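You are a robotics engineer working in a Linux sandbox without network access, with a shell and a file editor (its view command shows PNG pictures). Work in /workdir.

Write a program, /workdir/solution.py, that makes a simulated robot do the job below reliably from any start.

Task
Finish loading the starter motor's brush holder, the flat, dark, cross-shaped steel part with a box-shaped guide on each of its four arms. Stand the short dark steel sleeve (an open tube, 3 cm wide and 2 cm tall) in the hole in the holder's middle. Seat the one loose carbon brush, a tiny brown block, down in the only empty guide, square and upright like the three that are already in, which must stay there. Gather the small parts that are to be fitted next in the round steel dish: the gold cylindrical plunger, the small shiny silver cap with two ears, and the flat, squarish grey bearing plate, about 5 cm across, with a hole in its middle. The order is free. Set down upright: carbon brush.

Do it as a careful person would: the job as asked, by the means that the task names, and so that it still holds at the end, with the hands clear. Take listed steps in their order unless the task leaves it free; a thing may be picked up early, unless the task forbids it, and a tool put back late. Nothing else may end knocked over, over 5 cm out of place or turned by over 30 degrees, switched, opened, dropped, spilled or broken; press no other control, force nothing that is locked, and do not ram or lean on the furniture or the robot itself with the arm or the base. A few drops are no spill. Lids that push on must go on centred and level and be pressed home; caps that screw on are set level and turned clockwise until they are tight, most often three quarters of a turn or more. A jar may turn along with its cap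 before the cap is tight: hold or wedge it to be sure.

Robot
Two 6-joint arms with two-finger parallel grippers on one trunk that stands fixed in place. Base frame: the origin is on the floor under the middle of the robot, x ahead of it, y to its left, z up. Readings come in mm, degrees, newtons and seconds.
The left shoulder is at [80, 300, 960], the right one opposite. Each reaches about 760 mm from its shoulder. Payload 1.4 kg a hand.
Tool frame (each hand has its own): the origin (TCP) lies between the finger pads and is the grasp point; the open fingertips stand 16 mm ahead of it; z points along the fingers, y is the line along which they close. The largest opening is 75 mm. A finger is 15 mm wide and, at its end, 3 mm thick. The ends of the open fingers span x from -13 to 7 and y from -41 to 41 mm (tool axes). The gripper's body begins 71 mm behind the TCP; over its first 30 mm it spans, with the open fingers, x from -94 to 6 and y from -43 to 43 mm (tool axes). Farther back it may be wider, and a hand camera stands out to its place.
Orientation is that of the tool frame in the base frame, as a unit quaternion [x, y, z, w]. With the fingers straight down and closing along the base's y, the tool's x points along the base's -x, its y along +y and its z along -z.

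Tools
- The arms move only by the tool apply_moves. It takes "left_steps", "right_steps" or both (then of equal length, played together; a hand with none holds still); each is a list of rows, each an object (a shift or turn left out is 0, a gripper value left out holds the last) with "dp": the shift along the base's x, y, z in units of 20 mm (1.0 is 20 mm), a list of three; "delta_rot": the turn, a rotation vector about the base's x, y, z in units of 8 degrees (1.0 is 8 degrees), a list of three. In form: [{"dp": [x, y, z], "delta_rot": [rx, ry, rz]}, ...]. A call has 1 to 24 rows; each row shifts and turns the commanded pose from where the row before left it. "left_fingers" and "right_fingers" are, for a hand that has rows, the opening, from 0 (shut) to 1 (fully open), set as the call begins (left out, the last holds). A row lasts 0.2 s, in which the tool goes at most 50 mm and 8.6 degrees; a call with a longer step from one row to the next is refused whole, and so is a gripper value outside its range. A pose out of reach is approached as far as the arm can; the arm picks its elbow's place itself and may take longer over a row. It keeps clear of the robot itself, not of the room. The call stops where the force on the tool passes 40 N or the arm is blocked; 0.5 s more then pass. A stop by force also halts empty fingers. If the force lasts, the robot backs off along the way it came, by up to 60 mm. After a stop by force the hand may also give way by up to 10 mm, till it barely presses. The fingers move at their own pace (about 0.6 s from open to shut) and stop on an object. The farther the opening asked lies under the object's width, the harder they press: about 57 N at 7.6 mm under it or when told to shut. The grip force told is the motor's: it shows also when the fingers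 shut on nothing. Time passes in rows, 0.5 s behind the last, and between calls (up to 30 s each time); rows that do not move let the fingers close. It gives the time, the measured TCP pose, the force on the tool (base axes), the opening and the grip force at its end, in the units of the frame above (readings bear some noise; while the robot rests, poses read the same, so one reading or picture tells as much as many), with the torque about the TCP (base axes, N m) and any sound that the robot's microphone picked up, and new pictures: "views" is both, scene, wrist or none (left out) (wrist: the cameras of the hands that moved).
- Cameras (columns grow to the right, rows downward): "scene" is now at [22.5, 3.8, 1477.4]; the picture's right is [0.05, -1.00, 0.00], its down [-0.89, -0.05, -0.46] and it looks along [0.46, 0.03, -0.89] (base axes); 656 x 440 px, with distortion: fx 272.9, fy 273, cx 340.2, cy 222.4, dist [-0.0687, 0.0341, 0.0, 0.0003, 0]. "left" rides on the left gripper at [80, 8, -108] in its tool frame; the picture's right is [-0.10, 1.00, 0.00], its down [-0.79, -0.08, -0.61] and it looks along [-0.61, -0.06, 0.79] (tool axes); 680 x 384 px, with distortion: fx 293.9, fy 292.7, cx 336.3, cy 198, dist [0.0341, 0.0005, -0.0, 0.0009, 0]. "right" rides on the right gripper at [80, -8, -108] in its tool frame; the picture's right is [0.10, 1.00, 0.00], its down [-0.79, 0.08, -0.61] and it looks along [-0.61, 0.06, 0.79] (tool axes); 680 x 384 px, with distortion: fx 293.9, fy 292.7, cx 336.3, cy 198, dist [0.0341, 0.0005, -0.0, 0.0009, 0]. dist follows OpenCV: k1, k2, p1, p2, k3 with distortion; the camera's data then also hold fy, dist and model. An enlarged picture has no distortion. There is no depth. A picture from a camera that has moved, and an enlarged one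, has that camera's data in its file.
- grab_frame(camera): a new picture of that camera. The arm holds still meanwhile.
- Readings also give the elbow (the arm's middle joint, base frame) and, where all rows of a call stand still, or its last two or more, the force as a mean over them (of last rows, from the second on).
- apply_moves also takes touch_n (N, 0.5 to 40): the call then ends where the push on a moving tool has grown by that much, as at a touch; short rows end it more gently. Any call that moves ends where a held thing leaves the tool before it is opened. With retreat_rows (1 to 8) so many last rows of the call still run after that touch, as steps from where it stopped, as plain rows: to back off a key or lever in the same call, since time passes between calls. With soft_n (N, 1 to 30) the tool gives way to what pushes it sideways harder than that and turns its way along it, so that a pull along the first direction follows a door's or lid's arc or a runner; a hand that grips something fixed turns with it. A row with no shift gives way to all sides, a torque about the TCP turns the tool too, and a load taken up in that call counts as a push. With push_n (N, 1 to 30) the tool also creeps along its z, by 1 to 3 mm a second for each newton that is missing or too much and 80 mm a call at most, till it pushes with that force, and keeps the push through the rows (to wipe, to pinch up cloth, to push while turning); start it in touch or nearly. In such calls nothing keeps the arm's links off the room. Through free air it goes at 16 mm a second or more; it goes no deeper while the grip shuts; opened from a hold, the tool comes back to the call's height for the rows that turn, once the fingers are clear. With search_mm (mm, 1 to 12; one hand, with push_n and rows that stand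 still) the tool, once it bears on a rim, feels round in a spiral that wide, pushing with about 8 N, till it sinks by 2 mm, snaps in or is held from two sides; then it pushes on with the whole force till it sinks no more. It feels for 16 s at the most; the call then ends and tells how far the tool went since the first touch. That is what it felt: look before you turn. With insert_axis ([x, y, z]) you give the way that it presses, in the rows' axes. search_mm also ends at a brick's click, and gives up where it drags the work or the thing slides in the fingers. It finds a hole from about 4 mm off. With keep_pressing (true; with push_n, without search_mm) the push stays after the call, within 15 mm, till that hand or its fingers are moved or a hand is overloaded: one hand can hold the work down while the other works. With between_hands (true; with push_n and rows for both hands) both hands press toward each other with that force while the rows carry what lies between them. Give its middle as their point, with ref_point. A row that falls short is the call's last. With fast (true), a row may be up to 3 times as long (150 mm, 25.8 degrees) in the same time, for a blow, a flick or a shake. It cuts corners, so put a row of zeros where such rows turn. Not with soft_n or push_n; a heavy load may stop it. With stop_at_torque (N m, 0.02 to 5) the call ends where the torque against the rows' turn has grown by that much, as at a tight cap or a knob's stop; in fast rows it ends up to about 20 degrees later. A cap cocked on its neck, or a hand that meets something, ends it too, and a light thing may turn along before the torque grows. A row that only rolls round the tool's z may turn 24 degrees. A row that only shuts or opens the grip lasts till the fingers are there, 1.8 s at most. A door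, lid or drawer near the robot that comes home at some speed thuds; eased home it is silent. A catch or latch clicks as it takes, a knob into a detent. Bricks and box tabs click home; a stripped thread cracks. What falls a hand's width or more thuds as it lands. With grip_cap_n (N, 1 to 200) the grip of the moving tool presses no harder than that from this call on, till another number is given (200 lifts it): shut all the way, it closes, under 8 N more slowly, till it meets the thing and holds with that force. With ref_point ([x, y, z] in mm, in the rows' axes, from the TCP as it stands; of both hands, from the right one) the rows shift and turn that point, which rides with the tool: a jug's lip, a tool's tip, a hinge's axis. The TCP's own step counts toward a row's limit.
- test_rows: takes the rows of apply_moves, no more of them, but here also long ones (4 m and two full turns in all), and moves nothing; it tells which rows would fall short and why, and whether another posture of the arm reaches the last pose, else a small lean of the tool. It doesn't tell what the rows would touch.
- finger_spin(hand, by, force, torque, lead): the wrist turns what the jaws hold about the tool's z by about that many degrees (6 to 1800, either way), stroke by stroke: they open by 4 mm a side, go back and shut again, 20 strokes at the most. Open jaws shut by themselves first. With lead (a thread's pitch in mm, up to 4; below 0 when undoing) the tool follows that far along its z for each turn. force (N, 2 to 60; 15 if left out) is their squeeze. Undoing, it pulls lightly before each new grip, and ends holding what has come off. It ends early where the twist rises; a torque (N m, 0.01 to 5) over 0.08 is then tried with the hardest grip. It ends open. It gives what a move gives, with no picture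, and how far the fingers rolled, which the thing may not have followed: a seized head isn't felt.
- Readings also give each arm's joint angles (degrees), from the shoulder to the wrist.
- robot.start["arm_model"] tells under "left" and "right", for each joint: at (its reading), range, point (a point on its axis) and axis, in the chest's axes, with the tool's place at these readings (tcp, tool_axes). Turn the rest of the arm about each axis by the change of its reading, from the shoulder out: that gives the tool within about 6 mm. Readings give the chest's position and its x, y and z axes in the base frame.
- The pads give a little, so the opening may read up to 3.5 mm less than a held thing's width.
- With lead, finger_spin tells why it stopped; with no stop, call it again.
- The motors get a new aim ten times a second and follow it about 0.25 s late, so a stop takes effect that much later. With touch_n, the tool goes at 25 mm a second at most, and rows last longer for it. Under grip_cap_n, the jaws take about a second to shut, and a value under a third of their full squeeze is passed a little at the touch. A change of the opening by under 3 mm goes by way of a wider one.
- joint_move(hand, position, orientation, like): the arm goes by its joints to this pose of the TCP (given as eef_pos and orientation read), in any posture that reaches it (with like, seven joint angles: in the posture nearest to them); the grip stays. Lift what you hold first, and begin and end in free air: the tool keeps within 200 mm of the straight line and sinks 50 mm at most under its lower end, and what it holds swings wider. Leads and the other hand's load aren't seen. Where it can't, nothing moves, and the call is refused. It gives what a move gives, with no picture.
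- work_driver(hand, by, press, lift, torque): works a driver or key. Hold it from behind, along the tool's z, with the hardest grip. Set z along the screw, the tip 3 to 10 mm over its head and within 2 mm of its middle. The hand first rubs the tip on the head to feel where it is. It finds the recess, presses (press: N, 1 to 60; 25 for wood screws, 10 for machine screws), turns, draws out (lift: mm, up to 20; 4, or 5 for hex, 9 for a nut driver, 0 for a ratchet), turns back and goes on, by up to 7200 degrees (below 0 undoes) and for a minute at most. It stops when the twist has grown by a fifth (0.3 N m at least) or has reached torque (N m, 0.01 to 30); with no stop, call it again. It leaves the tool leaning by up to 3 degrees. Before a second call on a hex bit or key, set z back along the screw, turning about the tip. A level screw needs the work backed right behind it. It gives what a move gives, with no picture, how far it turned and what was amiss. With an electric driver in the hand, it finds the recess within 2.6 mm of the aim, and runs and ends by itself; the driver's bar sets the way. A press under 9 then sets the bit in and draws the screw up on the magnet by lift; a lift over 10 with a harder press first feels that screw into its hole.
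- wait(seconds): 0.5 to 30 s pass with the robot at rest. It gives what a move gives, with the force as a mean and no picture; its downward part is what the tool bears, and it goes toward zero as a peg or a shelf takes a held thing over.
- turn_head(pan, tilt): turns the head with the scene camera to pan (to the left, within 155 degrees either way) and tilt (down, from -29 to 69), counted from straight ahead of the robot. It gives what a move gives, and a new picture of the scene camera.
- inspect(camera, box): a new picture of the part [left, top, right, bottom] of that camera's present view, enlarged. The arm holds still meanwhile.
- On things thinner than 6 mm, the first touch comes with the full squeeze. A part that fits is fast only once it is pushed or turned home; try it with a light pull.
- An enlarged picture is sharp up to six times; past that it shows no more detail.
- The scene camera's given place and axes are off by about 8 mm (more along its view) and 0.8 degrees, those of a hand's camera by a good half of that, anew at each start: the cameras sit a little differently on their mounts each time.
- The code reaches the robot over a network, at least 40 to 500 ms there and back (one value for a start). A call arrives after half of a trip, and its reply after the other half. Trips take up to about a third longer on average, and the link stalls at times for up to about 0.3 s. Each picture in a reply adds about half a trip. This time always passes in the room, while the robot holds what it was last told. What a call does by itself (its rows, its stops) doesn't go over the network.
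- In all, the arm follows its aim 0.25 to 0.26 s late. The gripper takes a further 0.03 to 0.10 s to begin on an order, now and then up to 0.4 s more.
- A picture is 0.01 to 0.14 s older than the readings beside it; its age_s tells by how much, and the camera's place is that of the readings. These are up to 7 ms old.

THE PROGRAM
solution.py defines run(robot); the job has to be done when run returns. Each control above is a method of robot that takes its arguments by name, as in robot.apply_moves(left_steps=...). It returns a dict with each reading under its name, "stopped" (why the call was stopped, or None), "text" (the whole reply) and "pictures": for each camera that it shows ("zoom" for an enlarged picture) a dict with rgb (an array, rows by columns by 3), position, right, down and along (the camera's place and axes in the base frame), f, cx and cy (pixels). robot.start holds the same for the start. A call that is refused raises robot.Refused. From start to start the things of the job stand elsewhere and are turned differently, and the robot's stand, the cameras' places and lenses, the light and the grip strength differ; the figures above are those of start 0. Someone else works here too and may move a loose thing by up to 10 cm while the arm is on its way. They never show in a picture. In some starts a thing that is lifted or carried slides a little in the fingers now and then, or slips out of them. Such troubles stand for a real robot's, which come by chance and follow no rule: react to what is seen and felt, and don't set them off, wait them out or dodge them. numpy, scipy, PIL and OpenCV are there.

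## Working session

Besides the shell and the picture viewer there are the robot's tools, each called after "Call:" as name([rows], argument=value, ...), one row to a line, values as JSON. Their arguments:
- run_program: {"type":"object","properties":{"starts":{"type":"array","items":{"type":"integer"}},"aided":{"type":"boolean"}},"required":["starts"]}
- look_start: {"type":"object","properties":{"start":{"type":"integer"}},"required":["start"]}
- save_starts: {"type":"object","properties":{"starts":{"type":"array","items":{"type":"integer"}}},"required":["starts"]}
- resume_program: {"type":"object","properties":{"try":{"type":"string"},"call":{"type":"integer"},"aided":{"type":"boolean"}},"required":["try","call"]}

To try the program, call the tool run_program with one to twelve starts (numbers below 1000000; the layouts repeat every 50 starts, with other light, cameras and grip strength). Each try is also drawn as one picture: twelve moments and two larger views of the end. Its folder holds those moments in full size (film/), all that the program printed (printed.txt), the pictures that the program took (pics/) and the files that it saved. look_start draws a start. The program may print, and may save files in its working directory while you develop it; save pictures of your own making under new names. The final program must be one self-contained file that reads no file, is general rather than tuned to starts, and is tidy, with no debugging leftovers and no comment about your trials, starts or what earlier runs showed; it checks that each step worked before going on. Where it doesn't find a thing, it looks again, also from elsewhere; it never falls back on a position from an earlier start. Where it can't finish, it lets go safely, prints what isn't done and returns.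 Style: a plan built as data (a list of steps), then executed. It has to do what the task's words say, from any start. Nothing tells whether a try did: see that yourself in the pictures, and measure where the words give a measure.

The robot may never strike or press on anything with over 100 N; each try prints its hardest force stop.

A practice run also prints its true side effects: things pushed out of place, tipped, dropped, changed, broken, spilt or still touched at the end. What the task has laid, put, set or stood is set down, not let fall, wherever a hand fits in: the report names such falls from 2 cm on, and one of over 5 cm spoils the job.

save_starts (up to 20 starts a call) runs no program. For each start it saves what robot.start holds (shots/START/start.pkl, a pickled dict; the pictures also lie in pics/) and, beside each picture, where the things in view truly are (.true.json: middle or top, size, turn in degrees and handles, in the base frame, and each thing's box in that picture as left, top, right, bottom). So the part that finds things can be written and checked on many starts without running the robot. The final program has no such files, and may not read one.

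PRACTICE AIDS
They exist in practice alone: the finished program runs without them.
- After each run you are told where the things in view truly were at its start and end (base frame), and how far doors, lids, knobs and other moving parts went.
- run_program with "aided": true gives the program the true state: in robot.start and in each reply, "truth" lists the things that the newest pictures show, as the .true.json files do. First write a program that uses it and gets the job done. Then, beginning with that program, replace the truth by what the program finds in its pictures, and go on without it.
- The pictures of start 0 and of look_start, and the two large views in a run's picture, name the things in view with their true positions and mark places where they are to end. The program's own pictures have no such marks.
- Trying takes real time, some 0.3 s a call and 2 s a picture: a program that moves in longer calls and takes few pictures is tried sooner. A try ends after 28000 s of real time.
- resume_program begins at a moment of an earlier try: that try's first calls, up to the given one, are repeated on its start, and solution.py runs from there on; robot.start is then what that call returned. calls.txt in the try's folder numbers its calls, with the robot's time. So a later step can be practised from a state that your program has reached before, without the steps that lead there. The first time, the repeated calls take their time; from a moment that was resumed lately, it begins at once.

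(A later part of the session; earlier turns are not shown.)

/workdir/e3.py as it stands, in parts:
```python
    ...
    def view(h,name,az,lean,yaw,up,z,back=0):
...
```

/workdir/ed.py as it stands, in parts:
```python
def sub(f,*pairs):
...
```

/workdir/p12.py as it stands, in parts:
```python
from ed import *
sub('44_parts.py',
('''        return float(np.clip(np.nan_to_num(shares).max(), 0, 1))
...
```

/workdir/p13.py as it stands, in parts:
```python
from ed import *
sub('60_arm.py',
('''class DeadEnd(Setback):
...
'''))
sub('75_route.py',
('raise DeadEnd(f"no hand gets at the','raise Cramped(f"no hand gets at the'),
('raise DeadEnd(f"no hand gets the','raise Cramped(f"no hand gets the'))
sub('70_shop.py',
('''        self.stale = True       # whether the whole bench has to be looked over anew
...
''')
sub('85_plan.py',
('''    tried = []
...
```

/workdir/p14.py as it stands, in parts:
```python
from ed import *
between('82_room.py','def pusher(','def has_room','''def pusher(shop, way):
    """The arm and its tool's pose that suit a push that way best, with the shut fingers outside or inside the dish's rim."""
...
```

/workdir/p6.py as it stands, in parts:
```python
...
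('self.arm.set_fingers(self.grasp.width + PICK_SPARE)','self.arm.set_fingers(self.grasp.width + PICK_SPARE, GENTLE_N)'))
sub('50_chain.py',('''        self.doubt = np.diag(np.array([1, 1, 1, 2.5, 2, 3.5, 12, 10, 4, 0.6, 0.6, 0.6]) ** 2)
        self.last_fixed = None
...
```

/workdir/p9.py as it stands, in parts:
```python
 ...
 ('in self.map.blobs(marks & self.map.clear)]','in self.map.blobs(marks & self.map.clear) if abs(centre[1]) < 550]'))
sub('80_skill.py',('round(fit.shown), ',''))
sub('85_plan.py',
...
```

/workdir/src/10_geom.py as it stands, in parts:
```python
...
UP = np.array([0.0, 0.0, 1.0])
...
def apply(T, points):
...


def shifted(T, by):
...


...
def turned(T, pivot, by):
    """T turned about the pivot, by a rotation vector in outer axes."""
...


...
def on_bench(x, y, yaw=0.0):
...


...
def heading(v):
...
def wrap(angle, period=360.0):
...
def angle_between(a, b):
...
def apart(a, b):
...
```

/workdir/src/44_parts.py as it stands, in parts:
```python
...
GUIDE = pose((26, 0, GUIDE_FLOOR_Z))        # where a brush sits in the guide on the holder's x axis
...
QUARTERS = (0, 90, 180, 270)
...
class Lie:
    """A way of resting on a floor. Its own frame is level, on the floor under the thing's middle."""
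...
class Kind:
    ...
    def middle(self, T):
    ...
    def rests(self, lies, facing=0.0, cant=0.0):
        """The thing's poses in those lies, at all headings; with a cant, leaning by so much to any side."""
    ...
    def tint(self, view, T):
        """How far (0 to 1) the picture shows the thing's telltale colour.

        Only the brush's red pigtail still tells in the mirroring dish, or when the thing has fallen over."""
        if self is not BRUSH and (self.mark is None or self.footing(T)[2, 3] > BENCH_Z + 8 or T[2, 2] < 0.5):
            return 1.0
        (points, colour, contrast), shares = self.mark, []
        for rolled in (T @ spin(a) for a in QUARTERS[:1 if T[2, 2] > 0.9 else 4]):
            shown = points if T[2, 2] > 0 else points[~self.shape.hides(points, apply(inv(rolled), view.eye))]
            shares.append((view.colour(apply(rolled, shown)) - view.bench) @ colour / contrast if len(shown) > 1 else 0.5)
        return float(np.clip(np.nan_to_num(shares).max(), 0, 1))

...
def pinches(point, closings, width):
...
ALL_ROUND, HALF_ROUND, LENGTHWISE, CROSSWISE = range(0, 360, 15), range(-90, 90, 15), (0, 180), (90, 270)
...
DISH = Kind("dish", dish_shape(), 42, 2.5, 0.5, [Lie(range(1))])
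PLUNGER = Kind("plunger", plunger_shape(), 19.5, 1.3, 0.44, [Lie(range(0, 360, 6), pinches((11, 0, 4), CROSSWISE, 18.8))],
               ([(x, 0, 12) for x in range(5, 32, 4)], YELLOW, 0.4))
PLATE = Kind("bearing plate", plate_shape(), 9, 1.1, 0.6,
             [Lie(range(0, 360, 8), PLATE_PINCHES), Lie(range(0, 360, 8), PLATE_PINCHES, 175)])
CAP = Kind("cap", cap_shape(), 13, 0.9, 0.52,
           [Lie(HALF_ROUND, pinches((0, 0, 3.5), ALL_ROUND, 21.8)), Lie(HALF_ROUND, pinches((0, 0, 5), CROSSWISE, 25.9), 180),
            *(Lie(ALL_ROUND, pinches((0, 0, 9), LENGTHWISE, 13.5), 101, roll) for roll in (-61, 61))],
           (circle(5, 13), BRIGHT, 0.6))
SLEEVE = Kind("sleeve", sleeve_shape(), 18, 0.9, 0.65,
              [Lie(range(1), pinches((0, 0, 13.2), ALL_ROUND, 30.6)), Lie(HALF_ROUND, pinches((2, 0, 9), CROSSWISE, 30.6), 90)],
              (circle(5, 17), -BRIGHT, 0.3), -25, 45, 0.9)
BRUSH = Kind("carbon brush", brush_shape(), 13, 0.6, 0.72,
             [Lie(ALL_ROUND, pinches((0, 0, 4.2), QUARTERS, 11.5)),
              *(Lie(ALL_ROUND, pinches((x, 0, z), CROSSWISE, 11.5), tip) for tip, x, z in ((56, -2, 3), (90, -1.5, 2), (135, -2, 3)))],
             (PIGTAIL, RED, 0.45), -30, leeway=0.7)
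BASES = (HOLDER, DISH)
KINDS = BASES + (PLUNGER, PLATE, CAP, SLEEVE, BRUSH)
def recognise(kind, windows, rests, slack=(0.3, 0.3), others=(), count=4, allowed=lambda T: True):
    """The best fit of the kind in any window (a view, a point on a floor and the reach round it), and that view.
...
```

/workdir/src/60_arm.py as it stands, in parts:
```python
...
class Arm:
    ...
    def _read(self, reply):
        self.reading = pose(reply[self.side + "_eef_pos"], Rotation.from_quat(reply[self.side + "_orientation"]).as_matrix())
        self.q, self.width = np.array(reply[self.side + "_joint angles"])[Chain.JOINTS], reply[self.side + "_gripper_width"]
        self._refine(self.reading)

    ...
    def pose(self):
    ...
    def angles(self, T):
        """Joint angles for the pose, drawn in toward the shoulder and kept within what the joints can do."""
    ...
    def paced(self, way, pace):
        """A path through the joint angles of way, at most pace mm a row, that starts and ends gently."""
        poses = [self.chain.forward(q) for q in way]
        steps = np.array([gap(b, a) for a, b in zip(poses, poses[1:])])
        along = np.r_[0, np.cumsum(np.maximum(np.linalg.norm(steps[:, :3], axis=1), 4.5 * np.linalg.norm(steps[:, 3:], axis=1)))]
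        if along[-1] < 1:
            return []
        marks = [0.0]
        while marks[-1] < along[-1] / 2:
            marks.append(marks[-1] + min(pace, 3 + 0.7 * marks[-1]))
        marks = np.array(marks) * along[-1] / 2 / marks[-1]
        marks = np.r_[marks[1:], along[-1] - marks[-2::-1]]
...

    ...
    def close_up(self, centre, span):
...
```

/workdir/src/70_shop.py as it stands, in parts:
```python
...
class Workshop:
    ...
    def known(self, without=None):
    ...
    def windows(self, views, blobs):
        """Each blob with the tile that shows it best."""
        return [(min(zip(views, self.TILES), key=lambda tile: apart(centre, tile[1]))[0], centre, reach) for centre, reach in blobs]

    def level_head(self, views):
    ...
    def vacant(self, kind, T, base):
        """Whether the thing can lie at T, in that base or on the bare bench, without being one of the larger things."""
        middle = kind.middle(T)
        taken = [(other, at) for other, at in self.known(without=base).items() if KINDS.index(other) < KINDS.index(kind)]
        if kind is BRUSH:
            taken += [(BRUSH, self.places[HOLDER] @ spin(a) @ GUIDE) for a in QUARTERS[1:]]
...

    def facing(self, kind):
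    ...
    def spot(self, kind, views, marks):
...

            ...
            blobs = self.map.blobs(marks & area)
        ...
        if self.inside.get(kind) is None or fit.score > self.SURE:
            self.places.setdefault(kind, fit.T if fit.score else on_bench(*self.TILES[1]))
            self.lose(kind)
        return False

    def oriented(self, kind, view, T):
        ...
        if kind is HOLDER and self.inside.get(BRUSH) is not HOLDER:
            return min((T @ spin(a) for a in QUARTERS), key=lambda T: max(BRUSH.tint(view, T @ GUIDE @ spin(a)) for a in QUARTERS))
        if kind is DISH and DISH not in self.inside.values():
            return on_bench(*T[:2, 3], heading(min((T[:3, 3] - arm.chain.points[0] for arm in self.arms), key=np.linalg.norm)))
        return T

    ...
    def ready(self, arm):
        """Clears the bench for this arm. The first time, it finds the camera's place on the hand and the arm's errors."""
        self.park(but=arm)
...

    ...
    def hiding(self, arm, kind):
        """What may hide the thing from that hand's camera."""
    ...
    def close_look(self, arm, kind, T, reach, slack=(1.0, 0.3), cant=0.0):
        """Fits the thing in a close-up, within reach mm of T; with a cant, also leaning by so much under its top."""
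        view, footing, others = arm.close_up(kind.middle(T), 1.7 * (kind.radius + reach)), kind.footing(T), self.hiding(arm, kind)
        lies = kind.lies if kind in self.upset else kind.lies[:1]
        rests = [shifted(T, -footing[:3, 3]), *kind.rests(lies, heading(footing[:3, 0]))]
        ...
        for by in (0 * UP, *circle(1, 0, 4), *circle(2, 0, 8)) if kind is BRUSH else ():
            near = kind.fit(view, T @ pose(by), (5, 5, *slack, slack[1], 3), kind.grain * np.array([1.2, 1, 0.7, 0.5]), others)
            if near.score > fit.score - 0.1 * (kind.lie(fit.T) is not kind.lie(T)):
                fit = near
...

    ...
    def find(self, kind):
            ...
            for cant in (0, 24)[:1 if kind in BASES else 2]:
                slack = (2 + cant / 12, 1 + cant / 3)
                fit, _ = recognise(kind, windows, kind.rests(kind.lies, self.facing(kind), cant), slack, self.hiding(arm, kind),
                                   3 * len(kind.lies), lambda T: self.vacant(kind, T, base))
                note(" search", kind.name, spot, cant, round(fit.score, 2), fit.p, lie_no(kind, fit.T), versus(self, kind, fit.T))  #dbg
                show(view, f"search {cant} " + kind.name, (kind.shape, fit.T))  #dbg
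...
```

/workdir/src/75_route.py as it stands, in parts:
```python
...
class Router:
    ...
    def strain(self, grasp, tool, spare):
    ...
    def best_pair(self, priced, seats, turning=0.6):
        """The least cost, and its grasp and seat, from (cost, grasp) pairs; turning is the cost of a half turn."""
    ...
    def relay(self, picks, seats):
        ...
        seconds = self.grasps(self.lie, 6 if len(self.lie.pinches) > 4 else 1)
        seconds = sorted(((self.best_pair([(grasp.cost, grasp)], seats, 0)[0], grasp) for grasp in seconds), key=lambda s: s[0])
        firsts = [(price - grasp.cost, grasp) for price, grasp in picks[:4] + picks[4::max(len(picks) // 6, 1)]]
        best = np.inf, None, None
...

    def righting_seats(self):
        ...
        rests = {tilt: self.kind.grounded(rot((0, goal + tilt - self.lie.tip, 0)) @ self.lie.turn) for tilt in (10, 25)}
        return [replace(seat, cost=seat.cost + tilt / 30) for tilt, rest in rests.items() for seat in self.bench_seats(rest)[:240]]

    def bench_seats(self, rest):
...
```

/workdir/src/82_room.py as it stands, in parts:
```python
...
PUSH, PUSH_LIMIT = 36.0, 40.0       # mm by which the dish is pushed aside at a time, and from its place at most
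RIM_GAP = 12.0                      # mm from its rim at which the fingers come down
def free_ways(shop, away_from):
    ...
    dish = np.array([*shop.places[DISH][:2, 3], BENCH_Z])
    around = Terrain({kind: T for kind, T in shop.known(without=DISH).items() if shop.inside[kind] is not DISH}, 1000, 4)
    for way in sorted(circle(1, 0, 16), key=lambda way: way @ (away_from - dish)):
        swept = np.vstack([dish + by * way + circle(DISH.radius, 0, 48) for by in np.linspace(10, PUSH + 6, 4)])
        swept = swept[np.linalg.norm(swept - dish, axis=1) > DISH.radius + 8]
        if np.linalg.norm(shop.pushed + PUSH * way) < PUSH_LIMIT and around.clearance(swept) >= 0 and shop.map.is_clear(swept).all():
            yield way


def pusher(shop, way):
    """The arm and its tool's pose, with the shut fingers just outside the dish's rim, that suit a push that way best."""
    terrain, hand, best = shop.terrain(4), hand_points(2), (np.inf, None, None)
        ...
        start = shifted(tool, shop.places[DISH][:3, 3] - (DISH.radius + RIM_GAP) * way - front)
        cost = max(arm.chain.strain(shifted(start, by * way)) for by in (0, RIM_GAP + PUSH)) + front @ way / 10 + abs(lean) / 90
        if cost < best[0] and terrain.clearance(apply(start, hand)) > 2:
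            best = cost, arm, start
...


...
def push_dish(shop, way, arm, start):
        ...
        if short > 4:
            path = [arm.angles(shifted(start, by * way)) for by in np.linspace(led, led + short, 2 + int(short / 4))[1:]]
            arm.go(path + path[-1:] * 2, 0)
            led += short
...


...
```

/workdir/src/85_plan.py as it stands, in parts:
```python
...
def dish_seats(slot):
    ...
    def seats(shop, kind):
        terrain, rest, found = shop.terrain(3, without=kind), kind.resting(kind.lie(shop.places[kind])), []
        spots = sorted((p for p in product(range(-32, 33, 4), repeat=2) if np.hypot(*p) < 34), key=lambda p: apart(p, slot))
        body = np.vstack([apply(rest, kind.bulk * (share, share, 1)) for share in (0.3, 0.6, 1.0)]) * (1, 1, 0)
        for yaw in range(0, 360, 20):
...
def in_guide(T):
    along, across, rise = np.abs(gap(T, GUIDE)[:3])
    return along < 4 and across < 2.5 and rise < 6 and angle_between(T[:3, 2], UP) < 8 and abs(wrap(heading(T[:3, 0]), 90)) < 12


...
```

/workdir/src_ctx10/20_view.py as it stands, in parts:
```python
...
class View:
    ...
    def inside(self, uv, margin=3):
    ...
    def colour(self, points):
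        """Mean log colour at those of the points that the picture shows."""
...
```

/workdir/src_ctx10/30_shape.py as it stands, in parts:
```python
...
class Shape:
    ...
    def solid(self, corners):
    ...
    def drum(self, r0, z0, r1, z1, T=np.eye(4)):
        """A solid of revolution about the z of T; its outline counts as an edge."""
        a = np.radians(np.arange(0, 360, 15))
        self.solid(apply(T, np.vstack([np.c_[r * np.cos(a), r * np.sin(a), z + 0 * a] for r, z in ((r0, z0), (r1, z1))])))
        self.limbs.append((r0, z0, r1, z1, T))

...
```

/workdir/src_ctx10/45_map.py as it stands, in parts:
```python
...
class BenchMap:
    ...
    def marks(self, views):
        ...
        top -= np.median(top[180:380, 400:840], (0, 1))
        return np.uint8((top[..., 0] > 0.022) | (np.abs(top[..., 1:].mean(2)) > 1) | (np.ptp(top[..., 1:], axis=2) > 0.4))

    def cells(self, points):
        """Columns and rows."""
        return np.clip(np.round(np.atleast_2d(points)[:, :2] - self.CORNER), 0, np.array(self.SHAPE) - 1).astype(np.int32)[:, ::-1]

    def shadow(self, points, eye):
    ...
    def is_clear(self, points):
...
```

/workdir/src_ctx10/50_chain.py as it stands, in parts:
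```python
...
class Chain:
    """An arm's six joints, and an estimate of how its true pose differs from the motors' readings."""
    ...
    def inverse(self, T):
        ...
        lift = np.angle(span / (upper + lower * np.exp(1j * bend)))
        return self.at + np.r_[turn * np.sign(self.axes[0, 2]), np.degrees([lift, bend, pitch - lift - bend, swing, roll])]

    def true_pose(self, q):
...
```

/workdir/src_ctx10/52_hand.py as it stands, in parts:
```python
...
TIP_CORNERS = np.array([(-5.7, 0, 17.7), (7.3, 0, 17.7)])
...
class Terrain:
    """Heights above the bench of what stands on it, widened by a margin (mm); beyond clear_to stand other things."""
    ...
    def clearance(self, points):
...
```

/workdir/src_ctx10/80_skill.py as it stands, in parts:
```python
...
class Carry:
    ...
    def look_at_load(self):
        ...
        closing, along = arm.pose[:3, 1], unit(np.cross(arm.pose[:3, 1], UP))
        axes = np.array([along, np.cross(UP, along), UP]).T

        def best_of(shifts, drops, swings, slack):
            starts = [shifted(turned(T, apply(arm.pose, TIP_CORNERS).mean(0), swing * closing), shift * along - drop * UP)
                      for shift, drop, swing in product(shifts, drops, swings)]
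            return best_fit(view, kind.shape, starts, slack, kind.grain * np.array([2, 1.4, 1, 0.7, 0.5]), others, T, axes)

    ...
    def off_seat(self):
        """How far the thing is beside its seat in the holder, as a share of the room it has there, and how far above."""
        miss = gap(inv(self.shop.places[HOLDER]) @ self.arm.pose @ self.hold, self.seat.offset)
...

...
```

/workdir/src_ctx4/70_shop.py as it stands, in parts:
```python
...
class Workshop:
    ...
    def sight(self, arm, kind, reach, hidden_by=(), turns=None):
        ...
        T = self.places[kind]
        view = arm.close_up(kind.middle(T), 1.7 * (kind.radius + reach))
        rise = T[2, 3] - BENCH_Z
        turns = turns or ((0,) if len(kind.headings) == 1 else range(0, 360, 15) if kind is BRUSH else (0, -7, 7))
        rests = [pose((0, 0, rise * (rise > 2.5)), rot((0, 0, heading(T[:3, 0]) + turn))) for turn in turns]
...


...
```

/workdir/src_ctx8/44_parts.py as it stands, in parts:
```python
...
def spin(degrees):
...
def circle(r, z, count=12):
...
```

```bash
cd /workdir && cp -r src /tmp/src_prewrap && cat > p15.py <<'EOF'
from ed import *
sub('30_shape.py',('''        a = np.radians(np.arange(0, 360, 15))
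        self.solid(apply(T, np.vstack([np.c_[r * np.cos(a), r * np.sin(a), z + 0 * a] for r, z in ((r0, z0), (r1, z1))])))
''','''        self.solid(apply(T, np.vstack([circle(r0, z0, 24), circle(r1, z1, 24)])))
'''))
sub('44_parts.py',
('''            shares.append((view.colour(apply(rolled, shown)) - view.bench) @ colour / contrast if len(shown) > 1 else 0.5)
''','''            seen = (view.colour(apply(rolled, shown)) - view.bench) @ colour if len(shown) > 1 else contrast / 2
            shares.append(seen / contrast)
'''),
('''19.5, 1.3, 0.44, [Lie(range(0, 360, 6), pinches((11, 0, 4), CROSSWISE, 18.8))],
''','''19.5, 1.3, 0.44,
               [Lie(range(0, 360, 6), pinches((11, 0, 4), CROSSWISE, 18.8))],
'''),
('''ALL_ROUND, 21.8)), Lie(HALF''','''ALL_ROUND, 21.8)),
            Lie(HALF'''),
('''ALL_ROUND, 30.6)), Lie(HALF''','''ALL_ROUND, 30.6)),
               Lie(HALF'''),
('''CROSSWISE, 11.5), tip) for tip''','''CROSSWISE, 11.5), tip)
                for tip'''))
sub('45_map.py',
('''        return np.uint8((top[..., 0] > 0.022) | (np.abs(top[..., 1:].mean(2)) > 1) | (np.ptp(top[..., 1:], axis=2) > 0.4))
''','''        sharp, colour = top[..., 0], top[..., 1:]
        return np.uint8((sharp > 0.022) | (np.abs(colour.mean(2)) > 1) | (np.ptp(colour, axis=2) > 0.4))
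'''),
('''        return np.clip(np.round(np.atleast_2d(points)[:, :2] - self.CORNER), 0, np.array(self.SHAPE) - 1).astype(np.int32)[:, ::-1]
''','''        cells = np.round(np.atleast_2d(points)[:, :2] - self.CORNER)
        return np.clip(cells, 0, np.array(self.SHAPE) - 1).astype(np.int32)[:, ::-1]
'''))
sub('50_chain.py',('''        return self.at + np.r_[turn * np.sign(self.axes[0, 2]), np.degrees([lift, bend, pitch - lift - bend, swing, roll])]
''','''        others = np.degrees([lift, bend, pitch - lift - bend, swing, roll])
        return self.at + np.r_[turn * np.sign(self.axes[0, 2]), others]
'''))
sub('60_arm.py',
('''        self.reading = pose(reply[self.side + "_eef_pos"], Rotation.from_quat(reply[self.side + "_orientation"]).as_matrix())
        self.q, self.width = np.array(reply[self.side + "_joint angles"])[Chain.JOINTS], reply[self.side + "_gripper_width"]
''','''        place, turn, angles, self.width = (reply[f"{self.side}_{name}"]
                                           for name in ("eef_pos", "orientation", "joint angles", "gripper_width"))
        self.reading, self.q = pose(place, Rotation.from_quat(turn).as_matrix()), np.array(angles)[Chain.JOINTS]
'''),
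('''        along = np.r_[0, np.cumsum(np.maximum(np.linalg.norm(steps[:, :3], axis=1), 4.5 * np.linalg.norm(steps[:, 3:], axis=1)))]
''','''        lengths = np.maximum(np.linalg.norm(steps[:, :3], axis=1), 4.5 * np.linalg.norm(steps[:, 3:], axis=1))
        along = np.r_[0, np.cumsum(lengths)]
'''))
sub('70_shop.py',
('''[0], centre, reach) for centre, reach in blobs]''','''[0], centre, reach)
                for centre, reach in blobs]'''),
('''self.known(without=base).items() if KINDS''','''self.known(without=base).items()
                 if KINDS'''),
('''            return min((T @ spin(a) for a in QUARTERS), key=lambda T: max(BRUSH.tint(view, T @ GUIDE @ spin(a)) for a in QUARTERS))
''','''            turns = [T @ spin(a) for a in QUARTERS]
            return min(turns, key=lambda T: max(BRUSH.tint(view, T @ GUIDE @ spin(a)) for a in QUARTERS))
'''),
('''            return on_bench(*T[:2, 3], heading(min((T[:3, 3] - arm.chain.points[0] for arm in self.arms), key=np.linalg.norm)))
''','''            outward = min((T[:3, 3] - arm.chain.points[0] for arm in self.arms), key=np.linalg.norm)
            return on_bench(*T[:2, 3], heading(outward))
'''),
('''"""Clears the bench for this arm. The first time, it finds the camera's place on the hand and the arm's errors."""''','''"""Takes the other arm away. The first time, it finds the camera's place on the hand and the arm's errors."""'''),
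('''        view, footing, others = arm.close_up(kind.middle(T), 1.7 * (kind.radius + reach)), kind.footing(T), self.hiding(arm, kind)
''','''        view = arm.close_up(kind.middle(T), 1.7 * (kind.radius + reach))
        footing, others = kind.footing(T), self.hiding(arm, kind)
'''),
('''            near = kind.fit(view, T @ pose(by), (5, 5, *slack, slack[1], 3), kind.grain * np.array([1.2, 1, 0.7, 0.5]), others)
''','''            near = kind.fit(view, T @ pose(by), (5, 5, *slack, slack[1], 3), (0.7, 0.6, 0.4, 0.3), others)
'''),
('''                slack = (2 + cant / 12, 1 + cant / 3)
                fit, _ = recognise(kind, windows, kind.rests(kind.lies, self.facing(kind), cant), slack, self.hiding(arm, kind),
                                   3 * len(kind.lies), lambda T: self.vacant(kind, T, base))
''','''                rests, slack = kind.rests(kind.lies, self.facing(kind), cant), (2 + cant / 12, 1 + cant / 3)
                fit, _ = recognise(kind, windows, rests, slack, self.hiding(arm, kind), 3 * len(kind.lies),
                                   lambda T: self.vacant(kind, T, base))
'''),
('''            self.places.setdefault(kind, fit.T if fit.score else on_bench(*self.TILES[1]))
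''','''            self.places.setdefault(kind, fit.T if fit.score else on_bench(*self.TILES[1]))      # to search from
'''))
sub('75_route.py',
('''        seconds = sorted(((self.best_pair([(grasp.cost, grasp)], seats, 0)[0], grasp) for grasp in seconds), key=lambda s: s[0])
''','''        seconds = [(self.best_pair([(grasp.cost, grasp)], seats, 0)[0], grasp) for grasp in seconds]
        seconds.sort(key=lambda second: second[0])
'''),
('''seat.cost + tilt / 30) for tilt, rest''','''seat.cost + tilt / 30)
                for tilt, rest'''))
sub('80_skill.py',
('''        axes = np.array([along, np.cross(UP, along), UP]).T
''','''        axes, tips = np.array([along, np.cross(UP, along), UP]).T, apply(arm.pose, TIP_CORNERS).mean(0)
        reaches = kind.grain * np.array([2, 1.4, 1, 0.7, 0.5])
'''),
('''turned(T, apply(arm.pose, TIP_CORNERS).mean(0), swing''','''turned(T, tips, swing'''),
('''starts, slack, kind.grain * np.array([2, 1.4, 1, 0.7, 0.5]), others''','''starts, slack, reaches, others'''),
('''"""How far the thing is beside its seat in the holder, as a share of the room it has there, and how far above."""''','''"""How far the thing is beside its seat in the holder, as a share of its room there, and how far above."""'''))
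sub('82_room.py',
('''    around = Terrain({kind: T for kind, T in shop.known(without=DISH).items() if shop.inside[kind] is not DISH}, 1000, 4)
''','''    outside = {kind: T for kind, T in shop.known(without=DISH).items() if shop.inside[kind] is not DISH}
    around = Terrain(outside, 1000, 4)
'''),
('''        if np.linalg.norm(shop.pushed + PUSH * way) < PUSH_LIMIT and around.clearance(swept) >= 0 and shop.map.is_clear(swept).all():
''','''        free = around.clearance(swept) >= 0 and shop.map.is_clear(swept).all()
        if free and np.linalg.norm(shop.pushed + PUSH * way) < PUSH_LIMIT:
'''),
('''that suit a push that way best."""''','''that best suit a push that way."""'''),
("The arm and its tool's pose, with the shut fingers just outside the dish's rim,","The arm and the tool's pose, with shut fingers just outside the dish's rim,"),
('''        cost = max(arm.chain.strain(shifted(start, by * way)) for by in (0, RIM_GAP + PUSH)) + front @ way / 10 + abs(lean) / 90
''','''        strain = max(arm.chain.strain(shifted(start, by * way)) for by in (0, RIM_GAP + PUSH))
        cost = strain + front @ way / 10 + abs(lean) / 90
'''),
('''            path = [arm.angles(shifted(start, by * way)) for by in np.linspace(led, led + short, 2 + int(short / 4))[1:]]
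''','''            stations = np.linspace(led, led + short, 2 + int(short / 4))[1:]
            path = [arm.angles(shifted(start, by * way)) for by in stations]
'''))
sub('85_plan.py',
('''        spots = sorted((p for p in product(range(-32, 33, 4), repeat=2) if np.hypot(*p) < 34), key=lambda p: apart(p, slot))
''','''        spots = [p for p in product(range(-32, 33, 4), repeat=2) if np.hypot(*p) < 34]
        spots.sort(key=lambda p: apart(p, slot))
'''),
('''    return along < 4 and across < 2.5 and rise < 6 and angle_between(T[:3, 2], UP) < 8 and abs(wrap(heading(T[:3, 0]), 90)) < 12
''','''    upright, square = angle_between(T[:3, 2], UP) < 8, abs(wrap(heading(T[:3, 0]), 90)) < 12
    return along < 4 and across < 2.5 and rise < 6 and upright and square
'''))
EOF
python p15.py && grep -v '#dbg' -n src/[1-8]*.py | awk -F: '{l=length($0)-length($1)-length($2)-2; if(l>120) print}'; python build.py final; OMP_NUM_THREADS=1 python fake.py 0 7 23; python t58.py | awk '{if($5<0.62||$6!=0||$13!=0)print}'
```

```text
2020 lines
0 plate:l0/0.3 cap:r46/1.4 plung:l20/0.3 brush:r-20/0.5 sleev:r-20/0.4 | 73c j3>56 2s True
7 plate:l20/0.6 cap:r49/1.6 plung:l30/0.9 brush:r0/1.1 sleev:r-30/0.5 | 76c j3>42 2s True
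23 not all shown
020_start63 | 135 | 0.54 0  0.0  0.4 -0.2   1.6 | 0.53 0 -0.0  1.6  0.2   0.1 | true -1.0 z810 0.6s
024_start62 | 130 | 0.61 0 -0.9  0.4 -0.5   2.6 | 0.61 0 -0.9  0.4 -0.5   2.6 | true -1.0 z810 0.9s
```

Call:
run_program(starts=[30,31,32,33,34,35,36,37,38,39], aided=false)

```text
start 30: the program ran to its end; ended at 373 s after 181 calls; force stops 0; side effects: none; picture: runs/032_start30/film.png
truly, at the start (base frame, mm): keeper sleeve middle [447.0, -93.0, 809.0], turned 96.0 degrees; bore of the brush holder top [520.0, -100.0, 800.0], turned -90.0 degrees; worn carbon brush middle [415.0, -164.0, 807.0], turned 14.0 degrees; right brush guide top [520.0, -126.0, 803.0], turned -90.0 degrees; solenoid plunger middle [416.0, 92.0, 809.0], turned -12.0 degrees; dish top [570.0, 100.0, 814.0], turned -90.0 degrees; shaft cap middle [615.0, -57.0, 807.0], turned -12.0 degrees; bearing plate middle [594.0, 305.0, 804.0], turned 31.0 degrees; steel parts dish middle [570.0, 100.0, 821.0], turned -90.0 degrees; carbon brush middle [495.0, -100.0, 810.0], turned -90.0 degrees; carbon brush middle [520.0, -74.0, 810.0], turned -90.0 degrees; brush holder middle [520.0, -100.0, 806.0], turned -90.0 degrees; carbon brush middle [546.0, -100.0, 810.0], turned -90.0 degrees
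truly, at the end (base frame, mm): keeper sleeve middle [520.0, -100.0, 809.0], turned 92.0 degrees; bore of the brush holder top [520.0, -100.0, 800.0], turned -90.0 degrees; worn carbon brush middle [520.0, -126.0, 810.0], turned -90.0 degrees; right brush guide top [520.0, -126.0, 803.0], turned -90.0 degrees; solenoid plunger middle [584.0, 131.0, 823.0], turned -21.0 degrees; dish top [570.0, 100.0, 814.0], turned -90.0 degrees; shaft cap middle [587.0, 85.0, 821.0], turned -31.0 degrees; bearing plate middle [541.0, 93.0, 818.0], turned 19.0 degrees; steel parts dish middle [570.0, 100.0, 821.0], turned -90.0 degrees
truly, parts that move: tester switch turns from -18 (shut) to 18 (open) degrees: -17.9 at the start, -17.9 to -17.9 on the way, -17.9 at the end; drive pinion slides from 0 (shut) to 15 (open) mm: -0 at the start, -0 to -0 on the way, -0 at the end; growler switch turns from -18 (shut) to 18 (open) degrees: -17.9 at the start, -17.9 to -17.9 on the way, -17.9 at the end; centre plate turns from 0 (shut) to 360 (open) degrees: 0 at the start, 0 to 0 on the way, 0 at the end; spring coil slides from 0 (shut) to 5 (open) mm: 0 at the start, 0 to 0 on the way, 0 at the end
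All steps are done.

start 31: the program ran to its end; ended at 419 s after 201 calls; force stops 0; side effects: none; picture: runs/032_start31/film.png
truly, at the start (base frame, mm): keeper sleeve middle [410.0, -24.0, 809.0], turned 24.0 degrees; bore of the brush holder top [570.0, -50.0, 800.0], turned -90.0 degrees; worn carbon brush middle [418.0, -173.0, 807.0], turned -5.0 degrees; right brush guide top [570.0, -76.0, 803.0], turned -90.0 degrees; solenoid plunger middle [488.0, 277.0, 809.0], turned 163.0 degrees; dish top [620.0, 150.0, 814.0], turned -90.0 degrees; shaft cap middle [689.0, 34.0, 807.0], turned 107.0 degrees; bearing plate middle [534.0, 414.0, 804.0], turned -165.0 degrees; steel parts dish middle [620.0, 150.0, 821.0], turned -90.0 degrees; carbon brush middle [545.0, -50.0, 810.0], turned -90.0 degrees; brush holder middle [570.0, -50.0, 806.0], turned -90.0 degrees; carbon brush middle [596.0, -50.0, 810.0], turned -90.0 degrees; carbon brush middle [570.0, -24.0, 810.0], turned -90.0 degrees; scrap of emery cloth middle [762.0, -115.0, 806.0], its own corners [[746.0, -72.0, 805.0], [742.0, -157.0, 807.0], [779.0, -158.0, 806.0], [782.0, -74.0, 807.0]], 94% lying open
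truly, at the end (base frame, mm): keeper sleeve middle [570.0, -50.0, 809.0], turned 24.0 degrees; bore of the brush holder top [569.0, -50.0, 800.0], turned -90.0 degrees; worn carbon brush middle [569.0, -75.0, 810.0], turned -90.0 degrees; right brush guide top [569.0, -76.0, 803.0], turned -90.0 degrees; solenoid plunger middle [631.0, 181.0, 823.0], turned 164.0 degrees; dish top [620.0, 150.0, 814.0], turned -90.0 degrees; shaft cap middle [637.0, 128.0, 821.0], turned 114.0 degrees; bearing plate middle [590.0, 139.0, 818.0], turned -156.0 degrees; steel parts dish middle [620.0, 150.0, 821.0], turned -90.0 degrees
truly, parts that move: tester switch turns from -18 (shut) to 18 (open) degrees: -17.9 at the start, -17.9 to -17.9 on the way, -17.9 at the end; centre plate turns from 0 (shut) to 360 (open) degrees: 0 at the start, 0 to 0 on the way, 0 at the end; spring coil slides from 0 (shut) to 5 (open) mm: 0 at the start, 0 to 0 on the way, 0 at the end; shift fork turns from 0 (shut) to 22 (open) degrees: -0 at the start, -0 to -0 on the way, -0 at the end; drive pinion slides from 0 (shut) to 15 (open) mm: -0 at the start, -0 to -0 on the way, -0 at the end
All steps are done.

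start 32: the program ran to its end; ended at 570 s after 231 calls; force stops 0; side effects: none; picture: runs/032_start32/film.png
truly, at the start (base frame, mm): keeper sleeve middle [375.0, -62.0, 809.0], turned -178.0 degrees; bore of the brush holder top [520.0, -100.0, 800.0], turned -90.0 degrees; worn carbon brush middle [595.0, -193.0, 807.0], turned 97.0 degrees; right brush guide top [520.0, -126.0, 803.0], turned -90.0 degrees; solenoid plunger middle [420.0, 212.0, 809.0], turned -49.0 degrees; dish top [511.0, 65.0, 814.0], turned -90.0 degrees; shaft cap middle [601.0, -146.0, 807.0], turned 64.0 degrees; bearing plate middle [487.0, 344.0, 804.0], turned -33.0 degrees; steel parts dish middle [511.0, 65.0, 821.0], turned -90.0 degrees; carbon brush middle [495.0, -100.0, 810.0], turned -90.0 degrees; carbon brush middle [520.0, -75.0, 810.0], turned -90.0 degrees; brush holder middle [520.0, -100.0, 806.0], turned -90.0 degrees; carbon brush middle [546.0, -100.0, 810.0], turned -90.0 degrees
truly, at the end (base frame, mm): keeper sleeve middle [519.0, -100.0, 809.0], turned -180.0 degrees; bore of the brush holder top [518.0, -100.0, 800.0], turned -92.0 degrees; worn carbon brush middle [518.0, -127.0, 810.0], turned -92.0 degrees; right brush guide top [517.0, -126.0, 803.0], turned -92.0 degrees; solenoid plunger middle [525.0, 94.0, 823.0], turned -27.0 degrees; dish top [511.0, 65.0, 814.0], turned -90.0 degrees; shaft cap middle [528.0, 37.0, 821.0], turned 83.0 degrees; bearing plate middle [483.0, 62.0, 818.0], turned -88.0 degrees; steel parts dish middle [511.0, 65.0, 821.0], turned -90.0 degrees
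truly, parts that move: tester switch turns from -18 (shut) to 18 (open) degrees: -17.9 at the start, -17.9 to -17.9 on the way, -17.9 at the end; centre plate turns from 0 (shut) to 360 (open) degrees: 0 at the start, 0 to 0 on the way, 0 at the end; spring coil slides from 0 (shut) to 5 (open) mm: 0 at the start, 0 to 0 on the way, 0 at the end; shift fork turns from 0 (shut) to 22 (open) degrees: -0 at the start, -0 to -0 on the way, -0 at the end
lay the bearing plate in the dish: the bearing plate is not where it should be
All steps are done.

start 33: the program ran to its end; ended at 541 s after 221 calls; force stops 0; side effects: none; picture: runs/032_start33/film.png
truly, at the start (base frame, mm): keeper sleeve middle [518.0, -62.0, 809.0], turned -144.0 degrees; bore of the brush holder top [520.0, -150.0, 800.0], turned -90.0 degrees; worn carbon brush middle [378.0, -282.0, 807.0], turned -168.0 degrees; right brush guide top [520.0, -176.0, 803.0], turned -90.0 degrees; solenoid plunger middle [396.0, 4.0, 809.0], turned 73.0 degrees; dish top [538.0, 74.0, 814.0], turned 87.0 degrees; shaft cap middle [605.0, -194.0, 807.0], turned -73.0 degrees; bearing plate middle [546.0, 240.0, 804.0], turned 67.0 degrees; steel parts dish middle [538.0, 74.0, 821.0], turned 87.0 degrees; carbon brush middle [495.0, -150.0, 810.0], turned -90.0 degrees; carbon brush middle [520.0, -125.0, 810.0], turned -90.0 degrees; brush holder middle [520.0, -150.0, 806.0], turned -90.0 degrees; carbon brush middle [546.0, -150.0, 810.0], turned -90.0 degrees
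truly, at the end (base frame, mm): keeper sleeve middle [521.0, -150.0, 809.0], turned 91.0 degrees; bore of the brush holder top [521.0, -150.0, 800.0], turned -89.0 degrees; worn carbon brush middle [522.0, -176.0, 810.0], turned 91.0 degrees; right brush guide top [521.0, -176.0, 803.0], turned -89.0 degrees; solenoid plunger middle [551.0, 104.0, 823.0], turned 154.0 degrees; dish top [538.0, 74.0, 814.0], turned 87.0 degrees; shaft cap middle [561.0, 52.0, 821.0], turned -55.0 degrees; bearing plate middle [510.0, 71.0, 818.0], turned 95.0 degrees; steel parts dish middle [538.0, 74.0, 821.0], turned 87.0 degrees; carbon brush middle [495.0, -151.0, 810.0], turned -89.0 degrees
truly, parts that move: tester switch turns from -18 (shut) to 18 (open) degrees: -17.9 at the start, -17.9 to -17.9 on the way, -17.9 at the end; drive pinion slides from 0 (shut) to 15 (open) mm: -0 at the start, -0 to -0 on the way, -0 at the end; spring coil slides from 0 (shut) to 5 (open) mm: 0 at the start, 0 to 0 on the way, 0 at the end; centre plate turns from 0 (shut) to 360 (open) degrees: 0 at the start, 0 to 0 on the way, 0 at the end
lay the bearing plate in the dish: the bearing plate is not where it should be
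All steps are done.

start 34: the program ran to its end; ended at 759 s after 312 calls; force stops 0; side effects: none; picture: runs/032_start34/film.png
truly, at the start (base frame, mm): keeper sleeve middle [419.0, 32.0, 809.0], turned -148.0 degrees; bore of the brush holder top [520.0, -100.0, 800.0], turned -90.0 degrees; worn carbon brush middle [541.0, -251.0, 807.0], turned -67.0 degrees; right brush guide top [520.0, -126.0, 803.0], turned -90.0 degrees; solenoid plunger middle [508.0, 230.0, 809.0], turned -97.0 degrees; dish top [570.0, 100.0, 814.0], turned -90.0 degrees; shaft cap middle [613.0, -136.0, 807.0], turned -137.0 degrees; steel parts dish middle [570.0, 100.0, 821.0], turned -90.0 degrees; carbon brush middle [495.0, -100.0, 810.0], turned -90.0 degrees; brush holder middle [520.0, -100.0, 806.0], turned -90.0 degrees; carbon brush middle [546.0, -100.0, 810.0], turned -90.0 degrees; carbon brush middle [520.0, -74.0, 810.0], turned -90.0 degrees; scrap of emery cloth middle [712.0, -165.0, 806.0], its own corners [[696.0, -122.0, 805.0], [692.0, -207.0, 807.0], [729.0, -208.0, 806.0], [732.0, -124.0, 807.0]], 94% lying open; starter armature middle [791.0, -60.0, 834.0], turned -131.0 degrees
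truly, at the end (base frame, mm): keeper sleeve middle [520.0, -99.0, 809.0], turned -159.0 degrees; bore of the brush holder top [520.0, -100.0, 800.0], turned -90.0 degrees; worn carbon brush middle [521.0, -125.0, 810.0], turned -90.0 degrees; right brush guide top [520.0, -125.0, 803.0], turned -90.0 degrees; solenoid plunger middle [583.0, 129.0, 823.0], turned -40.0 degrees; dish top [570.0, 100.0, 814.0], turned -90.0 degrees; shaft cap middle [592.0, 76.0, 821.0], turned -109.0 degrees; bearing plate middle [543.0, 88.0, 818.0], turned 15.0 degrees; steel parts dish middle [570.0, 100.0, 821.0], turned -90.0 degrees
truly, parts that move: tester switch turns from -18 (shut) to 18 (open) degrees: -17.9 at the start, -17.9 to -17.9 on the way, -17.9 at the end; centre plate turns from 0 (shut) to 360 (open) degrees: 0 at the start, 0 to 0 on the way, 0 at the end; spring coil slides from 0 (shut) to 5 (open) mm: 0 at the start, 0 to 0 on the way, 0 at the end; shift fork turns from 0 (shut) to 22 (open) degrees: -0 at the start, -0 to -0 on the way, -0 at the end; drive pinion slides from 0 (shut) to 15 (open) mm: -0 at the start, -0 to -0 on the way, -0 at the end
lay the bearing plate in the dish: stopped in row 15 (left hand): the held thing left the tool; the commanded pose is now the measured one
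seat the carbon brush in the empty guide: the carbon brush is not properly between the fingers
seat the carbon brush in the empty guide: stopped in row 10 (right hand): the held thing left the tool; the commanded pose is now the measured one
seat the carbon brush in the empty guide: the carbon brush is not properly between the fingers
All steps are done.

start 35: the program ran to its end; ended at 543 s after 225 calls; force stops 0; side effects: none; picture: runs/032_start35/film.png
truly, at the start (base frame, mm): keeper sleeve middle [417.0, -40.0, 809.0], turned 114.0 degrees; bore of the brush holder top [520.0, -50.0, 800.0], turned -90.0 degrees; worn carbon brush middle [503.0, -289.0, 807.0], turned -89.0 degrees; right brush guide top [520.0, -76.0, 803.0], turned -90.0 degrees; solenoid plunger middle [375.0, 233.0, 809.0], turned -61.0 degrees; shaft cap middle [623.0, -75.0, 807.0], turned -71.0 degrees; bearing plate middle [423.0, 133.0, 804.0], turned -18.0 degrees; steel parts dish middle [553.0, 293.0, 821.0], turned 125.0 degrees; carbon brush middle [495.0, -50.0, 810.0], turned -90.0 degrees; brush holder middle [520.0, -50.0, 806.0], turned -90.0 degrees; carbon brush middle [546.0, -50.0, 810.0], turned -90.0 degrees; carbon brush middle [520.0, -24.0, 810.0], turned -90.0 degrees; scrap of emery cloth middle [712.0, -115.0, 806.0], its own corners [[696.0, -72.0, 805.0], [692.0, -157.0, 807.0], [729.0, -158.0, 806.0], [732.0, -74.0, 807.0]], 94% lying open
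truly, at the end (base frame, mm): keeper sleeve middle [521.0, -49.0, 809.0], turned 99.0 degrees; bore of the brush holder top [520.0, -50.0, 800.0], turned -90.0 degrees; worn carbon brush middle [520.0, -74.0, 810.0], turned -90.0 degrees; right brush guide top [520.0, -75.0, 803.0], turned -90.0 degrees; solenoid plunger middle [554.0, 326.0, 824.0], turned -1.0 degrees; dish top [553.0, 293.0, 814.0], turned 125.0 degrees; shaft cap middle [582.0, 278.0, 821.0], turned -49.0 degrees; bearing plate middle [529.0, 279.0, 818.0], turned -21.0 degrees; steel parts dish middle [553.0, 293.0, 821.0], turned 125.0 degrees
truly, parts that move: tester switch turns from -18 (shut) to 18 (open) degrees: -17.9 at the start, -17.9 to -17.9 on the way, -17.9 at the end; centre plate turns from 0 (shut) to 360 (open) degrees: 0 at the start, 0 to 0 on the way, 0 at the end; spring coil slides from 0 (shut) to 5 (open) mm: 0 at the start, 0 to 0 on the way, 0 at the end
lay the bearing plate in the dish: the bearing plate is not where it should be
All steps are done.

start 36: the program ran to its end; ended at 526 s after 235 calls; force stops 0; side effects: none; picture: runs/032_start36/film.png
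truly, at the start (base frame, mm): keeper sleeve middle [581.0, -28.0, 809.0], turned 143.0 degrees; bore of the brush holder top [570.0, -100.0, 800.0], turned -90.0 degrees; worn carbon brush middle [440.0, -308.0, 807.0], turned -112.0 degrees; right brush guide top [570.0, -126.0, 803.0], turned -90.0 degrees; solenoid plunger middle [431.0, -2.0, 809.0], turned -148.0 degrees; dish top [583.0, 116.0, 814.0], turned -83.0 degrees; shaft cap middle [664.0, -81.0, 807.0], turned -69.0 degrees; bearing plate middle [429.0, 229.0, 804.0], turned 113.0 degrees; steel parts dish middle [583.0, 116.0, 821.0], turned -83.0 degrees; carbon brush middle [545.0, -100.0, 810.0], turned -90.0 degrees; brush holder middle [570.0, -100.0, 806.0], turned -90.0 degrees; carbon brush middle [570.0, -75.0, 810.0], turned -90.0 degrees; carbon brush middle [596.0, -100.0, 810.0], turned -90.0 degrees
truly, at the end (base frame, mm): keeper sleeve middle [572.0, -101.0, 809.0], turned 91.0 degrees; bore of the brush holder top [571.0, -100.0, 800.0], turned -90.0 degrees; worn carbon brush middle [572.0, -124.0, 810.0], turned -90.0 degrees; right brush guide top [571.0, -126.0, 803.0], turned -90.0 degrees; solenoid plunger middle [598.0, 148.0, 823.0], turned -40.0 degrees; dish top [583.0, 116.0, 814.0], turned -83.0 degrees; shaft cap middle [605.0, 95.0, 821.0], turned -48.0 degrees; bearing plate middle [554.0, 111.0, 818.0], turned 180.0 degrees; steel parts dish middle [583.0, 116.0, 821.0], turned -83.0 degrees
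truly, parts that move: tester switch turns from -18 (shut) to 18 (open) degrees: -17.9 at the start, -17.9 to -17.9 on the way, -17.9 at the end; centre plate turns from 0 (shut) to 360 (open) degrees: 0 at the start, 0 to 0 on the way, 0 at the end; spring coil slides from 0 (shut) to 5 (open) mm: 0 at the start, 0 to 0 on the way, 0 at the end
All steps are done.

start 37: the program ran to its end; ended at 392 s after 187 calls; force stops 0; side effects: none; picture: runs/032_start37/film.png
truly, at the start (base frame, mm): keeper sleeve middle [401.0, -115.0, 809.0], turned 84.0 degrees; bore of the brush holder top [520.0, -100.0, 800.0], turned -90.0 degrees; worn carbon brush middle [506.0, -289.0, 807.0], turned -43.0 degrees; right brush guide top [520.0, -126.0, 803.0], turned -90.0 degrees; solenoid plunger middle [434.0, 61.0, 809.0], turned 72.0 degrees; dish top [570.0, 100.0, 814.0], turned -90.0 degrees; shaft cap middle [533.0, -13.0, 807.0], turned 44.0 degrees; bearing plate middle [471.0, 350.0, 804.0], turned 30.0 degrees; steel parts dish middle [570.0, 100.0, 821.0], turned -90.0 degrees; carbon brush middle [520.0, -74.0, 810.0], turned -90.0 degrees; carbon brush middle [495.0, -100.0, 810.0], turned -90.0 degrees; brush holder middle [520.0, -100.0, 806.0], turned -90.0 degrees; spotted rag middle [804.0, 190.0, 807.0], its own corners [[702.0, 300.0, 801.0], [703.0, 93.0, 801.0], [902.0, 102.0, 801.0], [911.0, 278.0, 801.0]], 74% lying open; carbon brush middle [546.0, -100.0, 810.0], turned -90.0 degrees; taped carton middle [755.0, 63.0, 818.0], turned -89.0 degrees
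truly, at the end (base frame, mm): keeper sleeve middle [518.0, -101.0, 809.0], turned 85.0 degrees; bore of the brush holder top [519.0, -100.0, 800.0], turned -90.0 degrees; worn carbon brush middle [519.0, -125.0, 810.0], turned -90.0 degrees; right brush guide top [519.0, -126.0, 803.0], turned -90.0 degrees; solenoid plunger middle [585.0, 130.0, 823.0], turned 157.0 degrees; dish top [570.0, 100.0, 814.0], turned -90.0 degrees; shaft cap middle [589.0, 78.0, 821.0], turned 48.0 degrees; bearing plate middle [540.0, 93.0, 818.0], turned 16.0 degrees; steel parts dish middle [570.0, 100.0, 821.0], turned -90.0 degrees
truly, parts that move: tester switch turns from -18 (shut) to 18 (open) degrees: -17.9 at the start, -17.9 to -17.9 on the way, -17.9 at the end; centre plate turns from 0 (shut) to 360 (open) degrees: 0 at the start, 0 to 0 on the way, 0 at the end; spring coil slides from 0 (shut) to 5 (open) mm: 0 at the start, 0 to 0 on the way, 0 at the end
All steps are done.

start 38: the program ran to its end; ended at 586 s after 224 calls; force stops 0; side effects: none; picture: runs/032_start38/film.png
truly, at the start (base frame, mm): keeper sleeve middle [429.0, 42.0, 809.0], turned 105.0 degrees; bore of the brush holder top [570.0, -150.0, 800.0], turned -90.0 degrees; worn carbon brush middle [618.0, -347.0, 807.0], turned 13.0 degrees; right brush guide top [570.0, -176.0, 803.0], turned -90.0 degrees; solenoid plunger middle [516.0, 183.0, 809.0], turned 163.0 degrees; dish top [599.0, 24.0, 814.0], turned 9.0 degrees; shaft cap middle [667.0, -152.0, 807.0], turned -16.0 degrees; bearing plate middle [428.0, 148.0, 804.0], turned -65.0 degrees; steel parts dish middle [599.0, 24.0, 821.0], turned 9.0 degrees; carbon brush middle [545.0, -150.0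, 810.0], turned -90.0 degrees; carbon brush middle [570.0, -125.0, 810.0], turned -90.0 degrees; brush holder middle [570.0, -150.0, 806.0], turned -90.0 degrees; carbon brush middle [596.0, -150.0, 810.0], turned -90.0 degrees
truly, at the end (base frame, mm): keeper sleeve middle [570.0, -150.0, 809.0], turned 91.0 degrees; bore of the brush holder top [570.0, -150.0, 800.0], turned -90.0 degrees; worn carbon brush middle [570.0, -177.0, 810.0], turned 90.0 degrees; right brush guide top [570.0, -176.0, 803.0], turned -90.0 degrees; solenoid plunger middle [615.0, 51.0, 823.0], turned -28.0 degrees; dish top [599.0, 24.0, 814.0], turned 9.0 degrees; shaft cap middle [615.0, -4.0, 821.0], turned -36.0 degrees; bearing plate middle [573.0, 21.0, 818.0], turned 12.0 degrees; steel parts dish middle [599.0, 24.0, 821.0], turned 9.0 degrees
truly, parts that move: tester switch turns from -18 (shut) to 18 (open) degrees: -17.9 at the start, -17.9 to -17.9 on the way, -17.9 at the end; centre plate turns from 0 (shut) to 360 (open) degrees: 0 at the start, 0 to 0 on the way, 0 at the end; spring coil slides from 0 (shut) to 5 (open) mm: 0 at the start, 0 to 0 on the way, 0 at the end; shift fork turns from 0 (shut) to 22 (open) degrees: -0 at the start, -0 to -0 on the way, -0 at the end; drive pinion slides from 0 (shut) to 15 (open) mm: -0 at the start, -0 to -0 on the way, -0 at the end
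All steps are done.

start 39: the program ran to its end; ended at 571 s after 223 calls; force stops 0; side effects: none; picture: runs/032_start39/film.png
truly, at the start (base frame, mm): keeper sleeve middle [377.0, -9.0, 809.0], turned -129.0 degrees; bore of the brush holder top [520.0, -100.0, 800.0], turned -90.0 degrees; worn carbon brush middle [385.0, -277.0, 807.0], turned -69.0 degrees; right brush guide top [520.0, -126.0, 803.0], turned -90.0 degrees; solenoid plunger middle [383.0, 140.0, 809.0], turned 74.0 degrees; dish top [570.0, 100.0, 814.0], turned -90.0 degrees; shaft cap middle [585.0, -35.0, 807.0], turned -89.0 degrees; bearing plate middle [568.0, 281.0, 804.0], turned 155.0 degrees; steel parts dish middle [570.0, 100.0, 821.0], turned -90.0 degrees; carbon brush middle [495.0, -100.0, 810.0], turned -90.0 degrees; brush holder middle [520.0, -100.0, 806.0], turned -90.0 degrees; carbon brush middle [546.0, -100.0, 810.0], turned -90.0 degrees; carbon brush middle [520.0, -74.0, 810.0], turned -90.0 degrees; scrap of emery cloth middle [712.0, -165.0, 806.0], its own corners [[696.0, -122.0, 805.0], [692.0, -207.0, 807.0], [729.0, -208.0, 806.0], [732.0, -124.0, 807.0]], 94% lying open; tester switch middle [718.0, 532.0, 824.0], turned to -17.9 degrees (shut -18.0, open 18.0); spotted rag middle [804.0, 190.0, 807.0], its own corners [[702.0, 300.0, 801.0], [703.0, 93.0, 801.0], [902.0, 102.0, 801.0], [911.0, 278.0, 801.0]], 74% lying open
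truly, at the end (base frame, mm): keeper sleeve middle [519.0, -101.0, 809.0], turned -145.0 degrees; bore of the brush holder top [519.0, -100.0, 800.0], turned -90.0 degrees; worn carbon brush middle [520.0, -125.0, 810.0], turned -90.0 degrees; right brush guide top [519.0, -126.0, 803.0], turned -90.0 degrees; solenoid plunger middle [586.0, 128.0, 823.0], turned 138.0 degrees; dish top [570.0, 100.0, 814.0], turned -90.0 degrees; shaft cap middle [590.0, 76.0, 821.0], turned -91.0 degrees; bearing plate middle [540.0, 97.0, 818.0], turned 177.0 degrees; steel parts dish middle [570.0, 100.0, 821.0], turned -90.0 degrees
truly, parts that move: tester switch turns from -18 (shut) to 18 (open) degrees: -17.9 at the start, -17.9 to -17.9 on the way, -17.9 at the end; centre plate turns from 0 (shut) to 360 (open) degrees: 0 at the start, 0 to 0 on the way, 0 at the end; spring coil slides from 0 (shut) to 5 (open) mm: 0 at the start, 0 to 0 on the way, 0 at the end
lay the bearing plate in the dish: stopped in row 14 (left hand): the held thing left the tool; the commanded pose is now the measured one
All steps are done.
```

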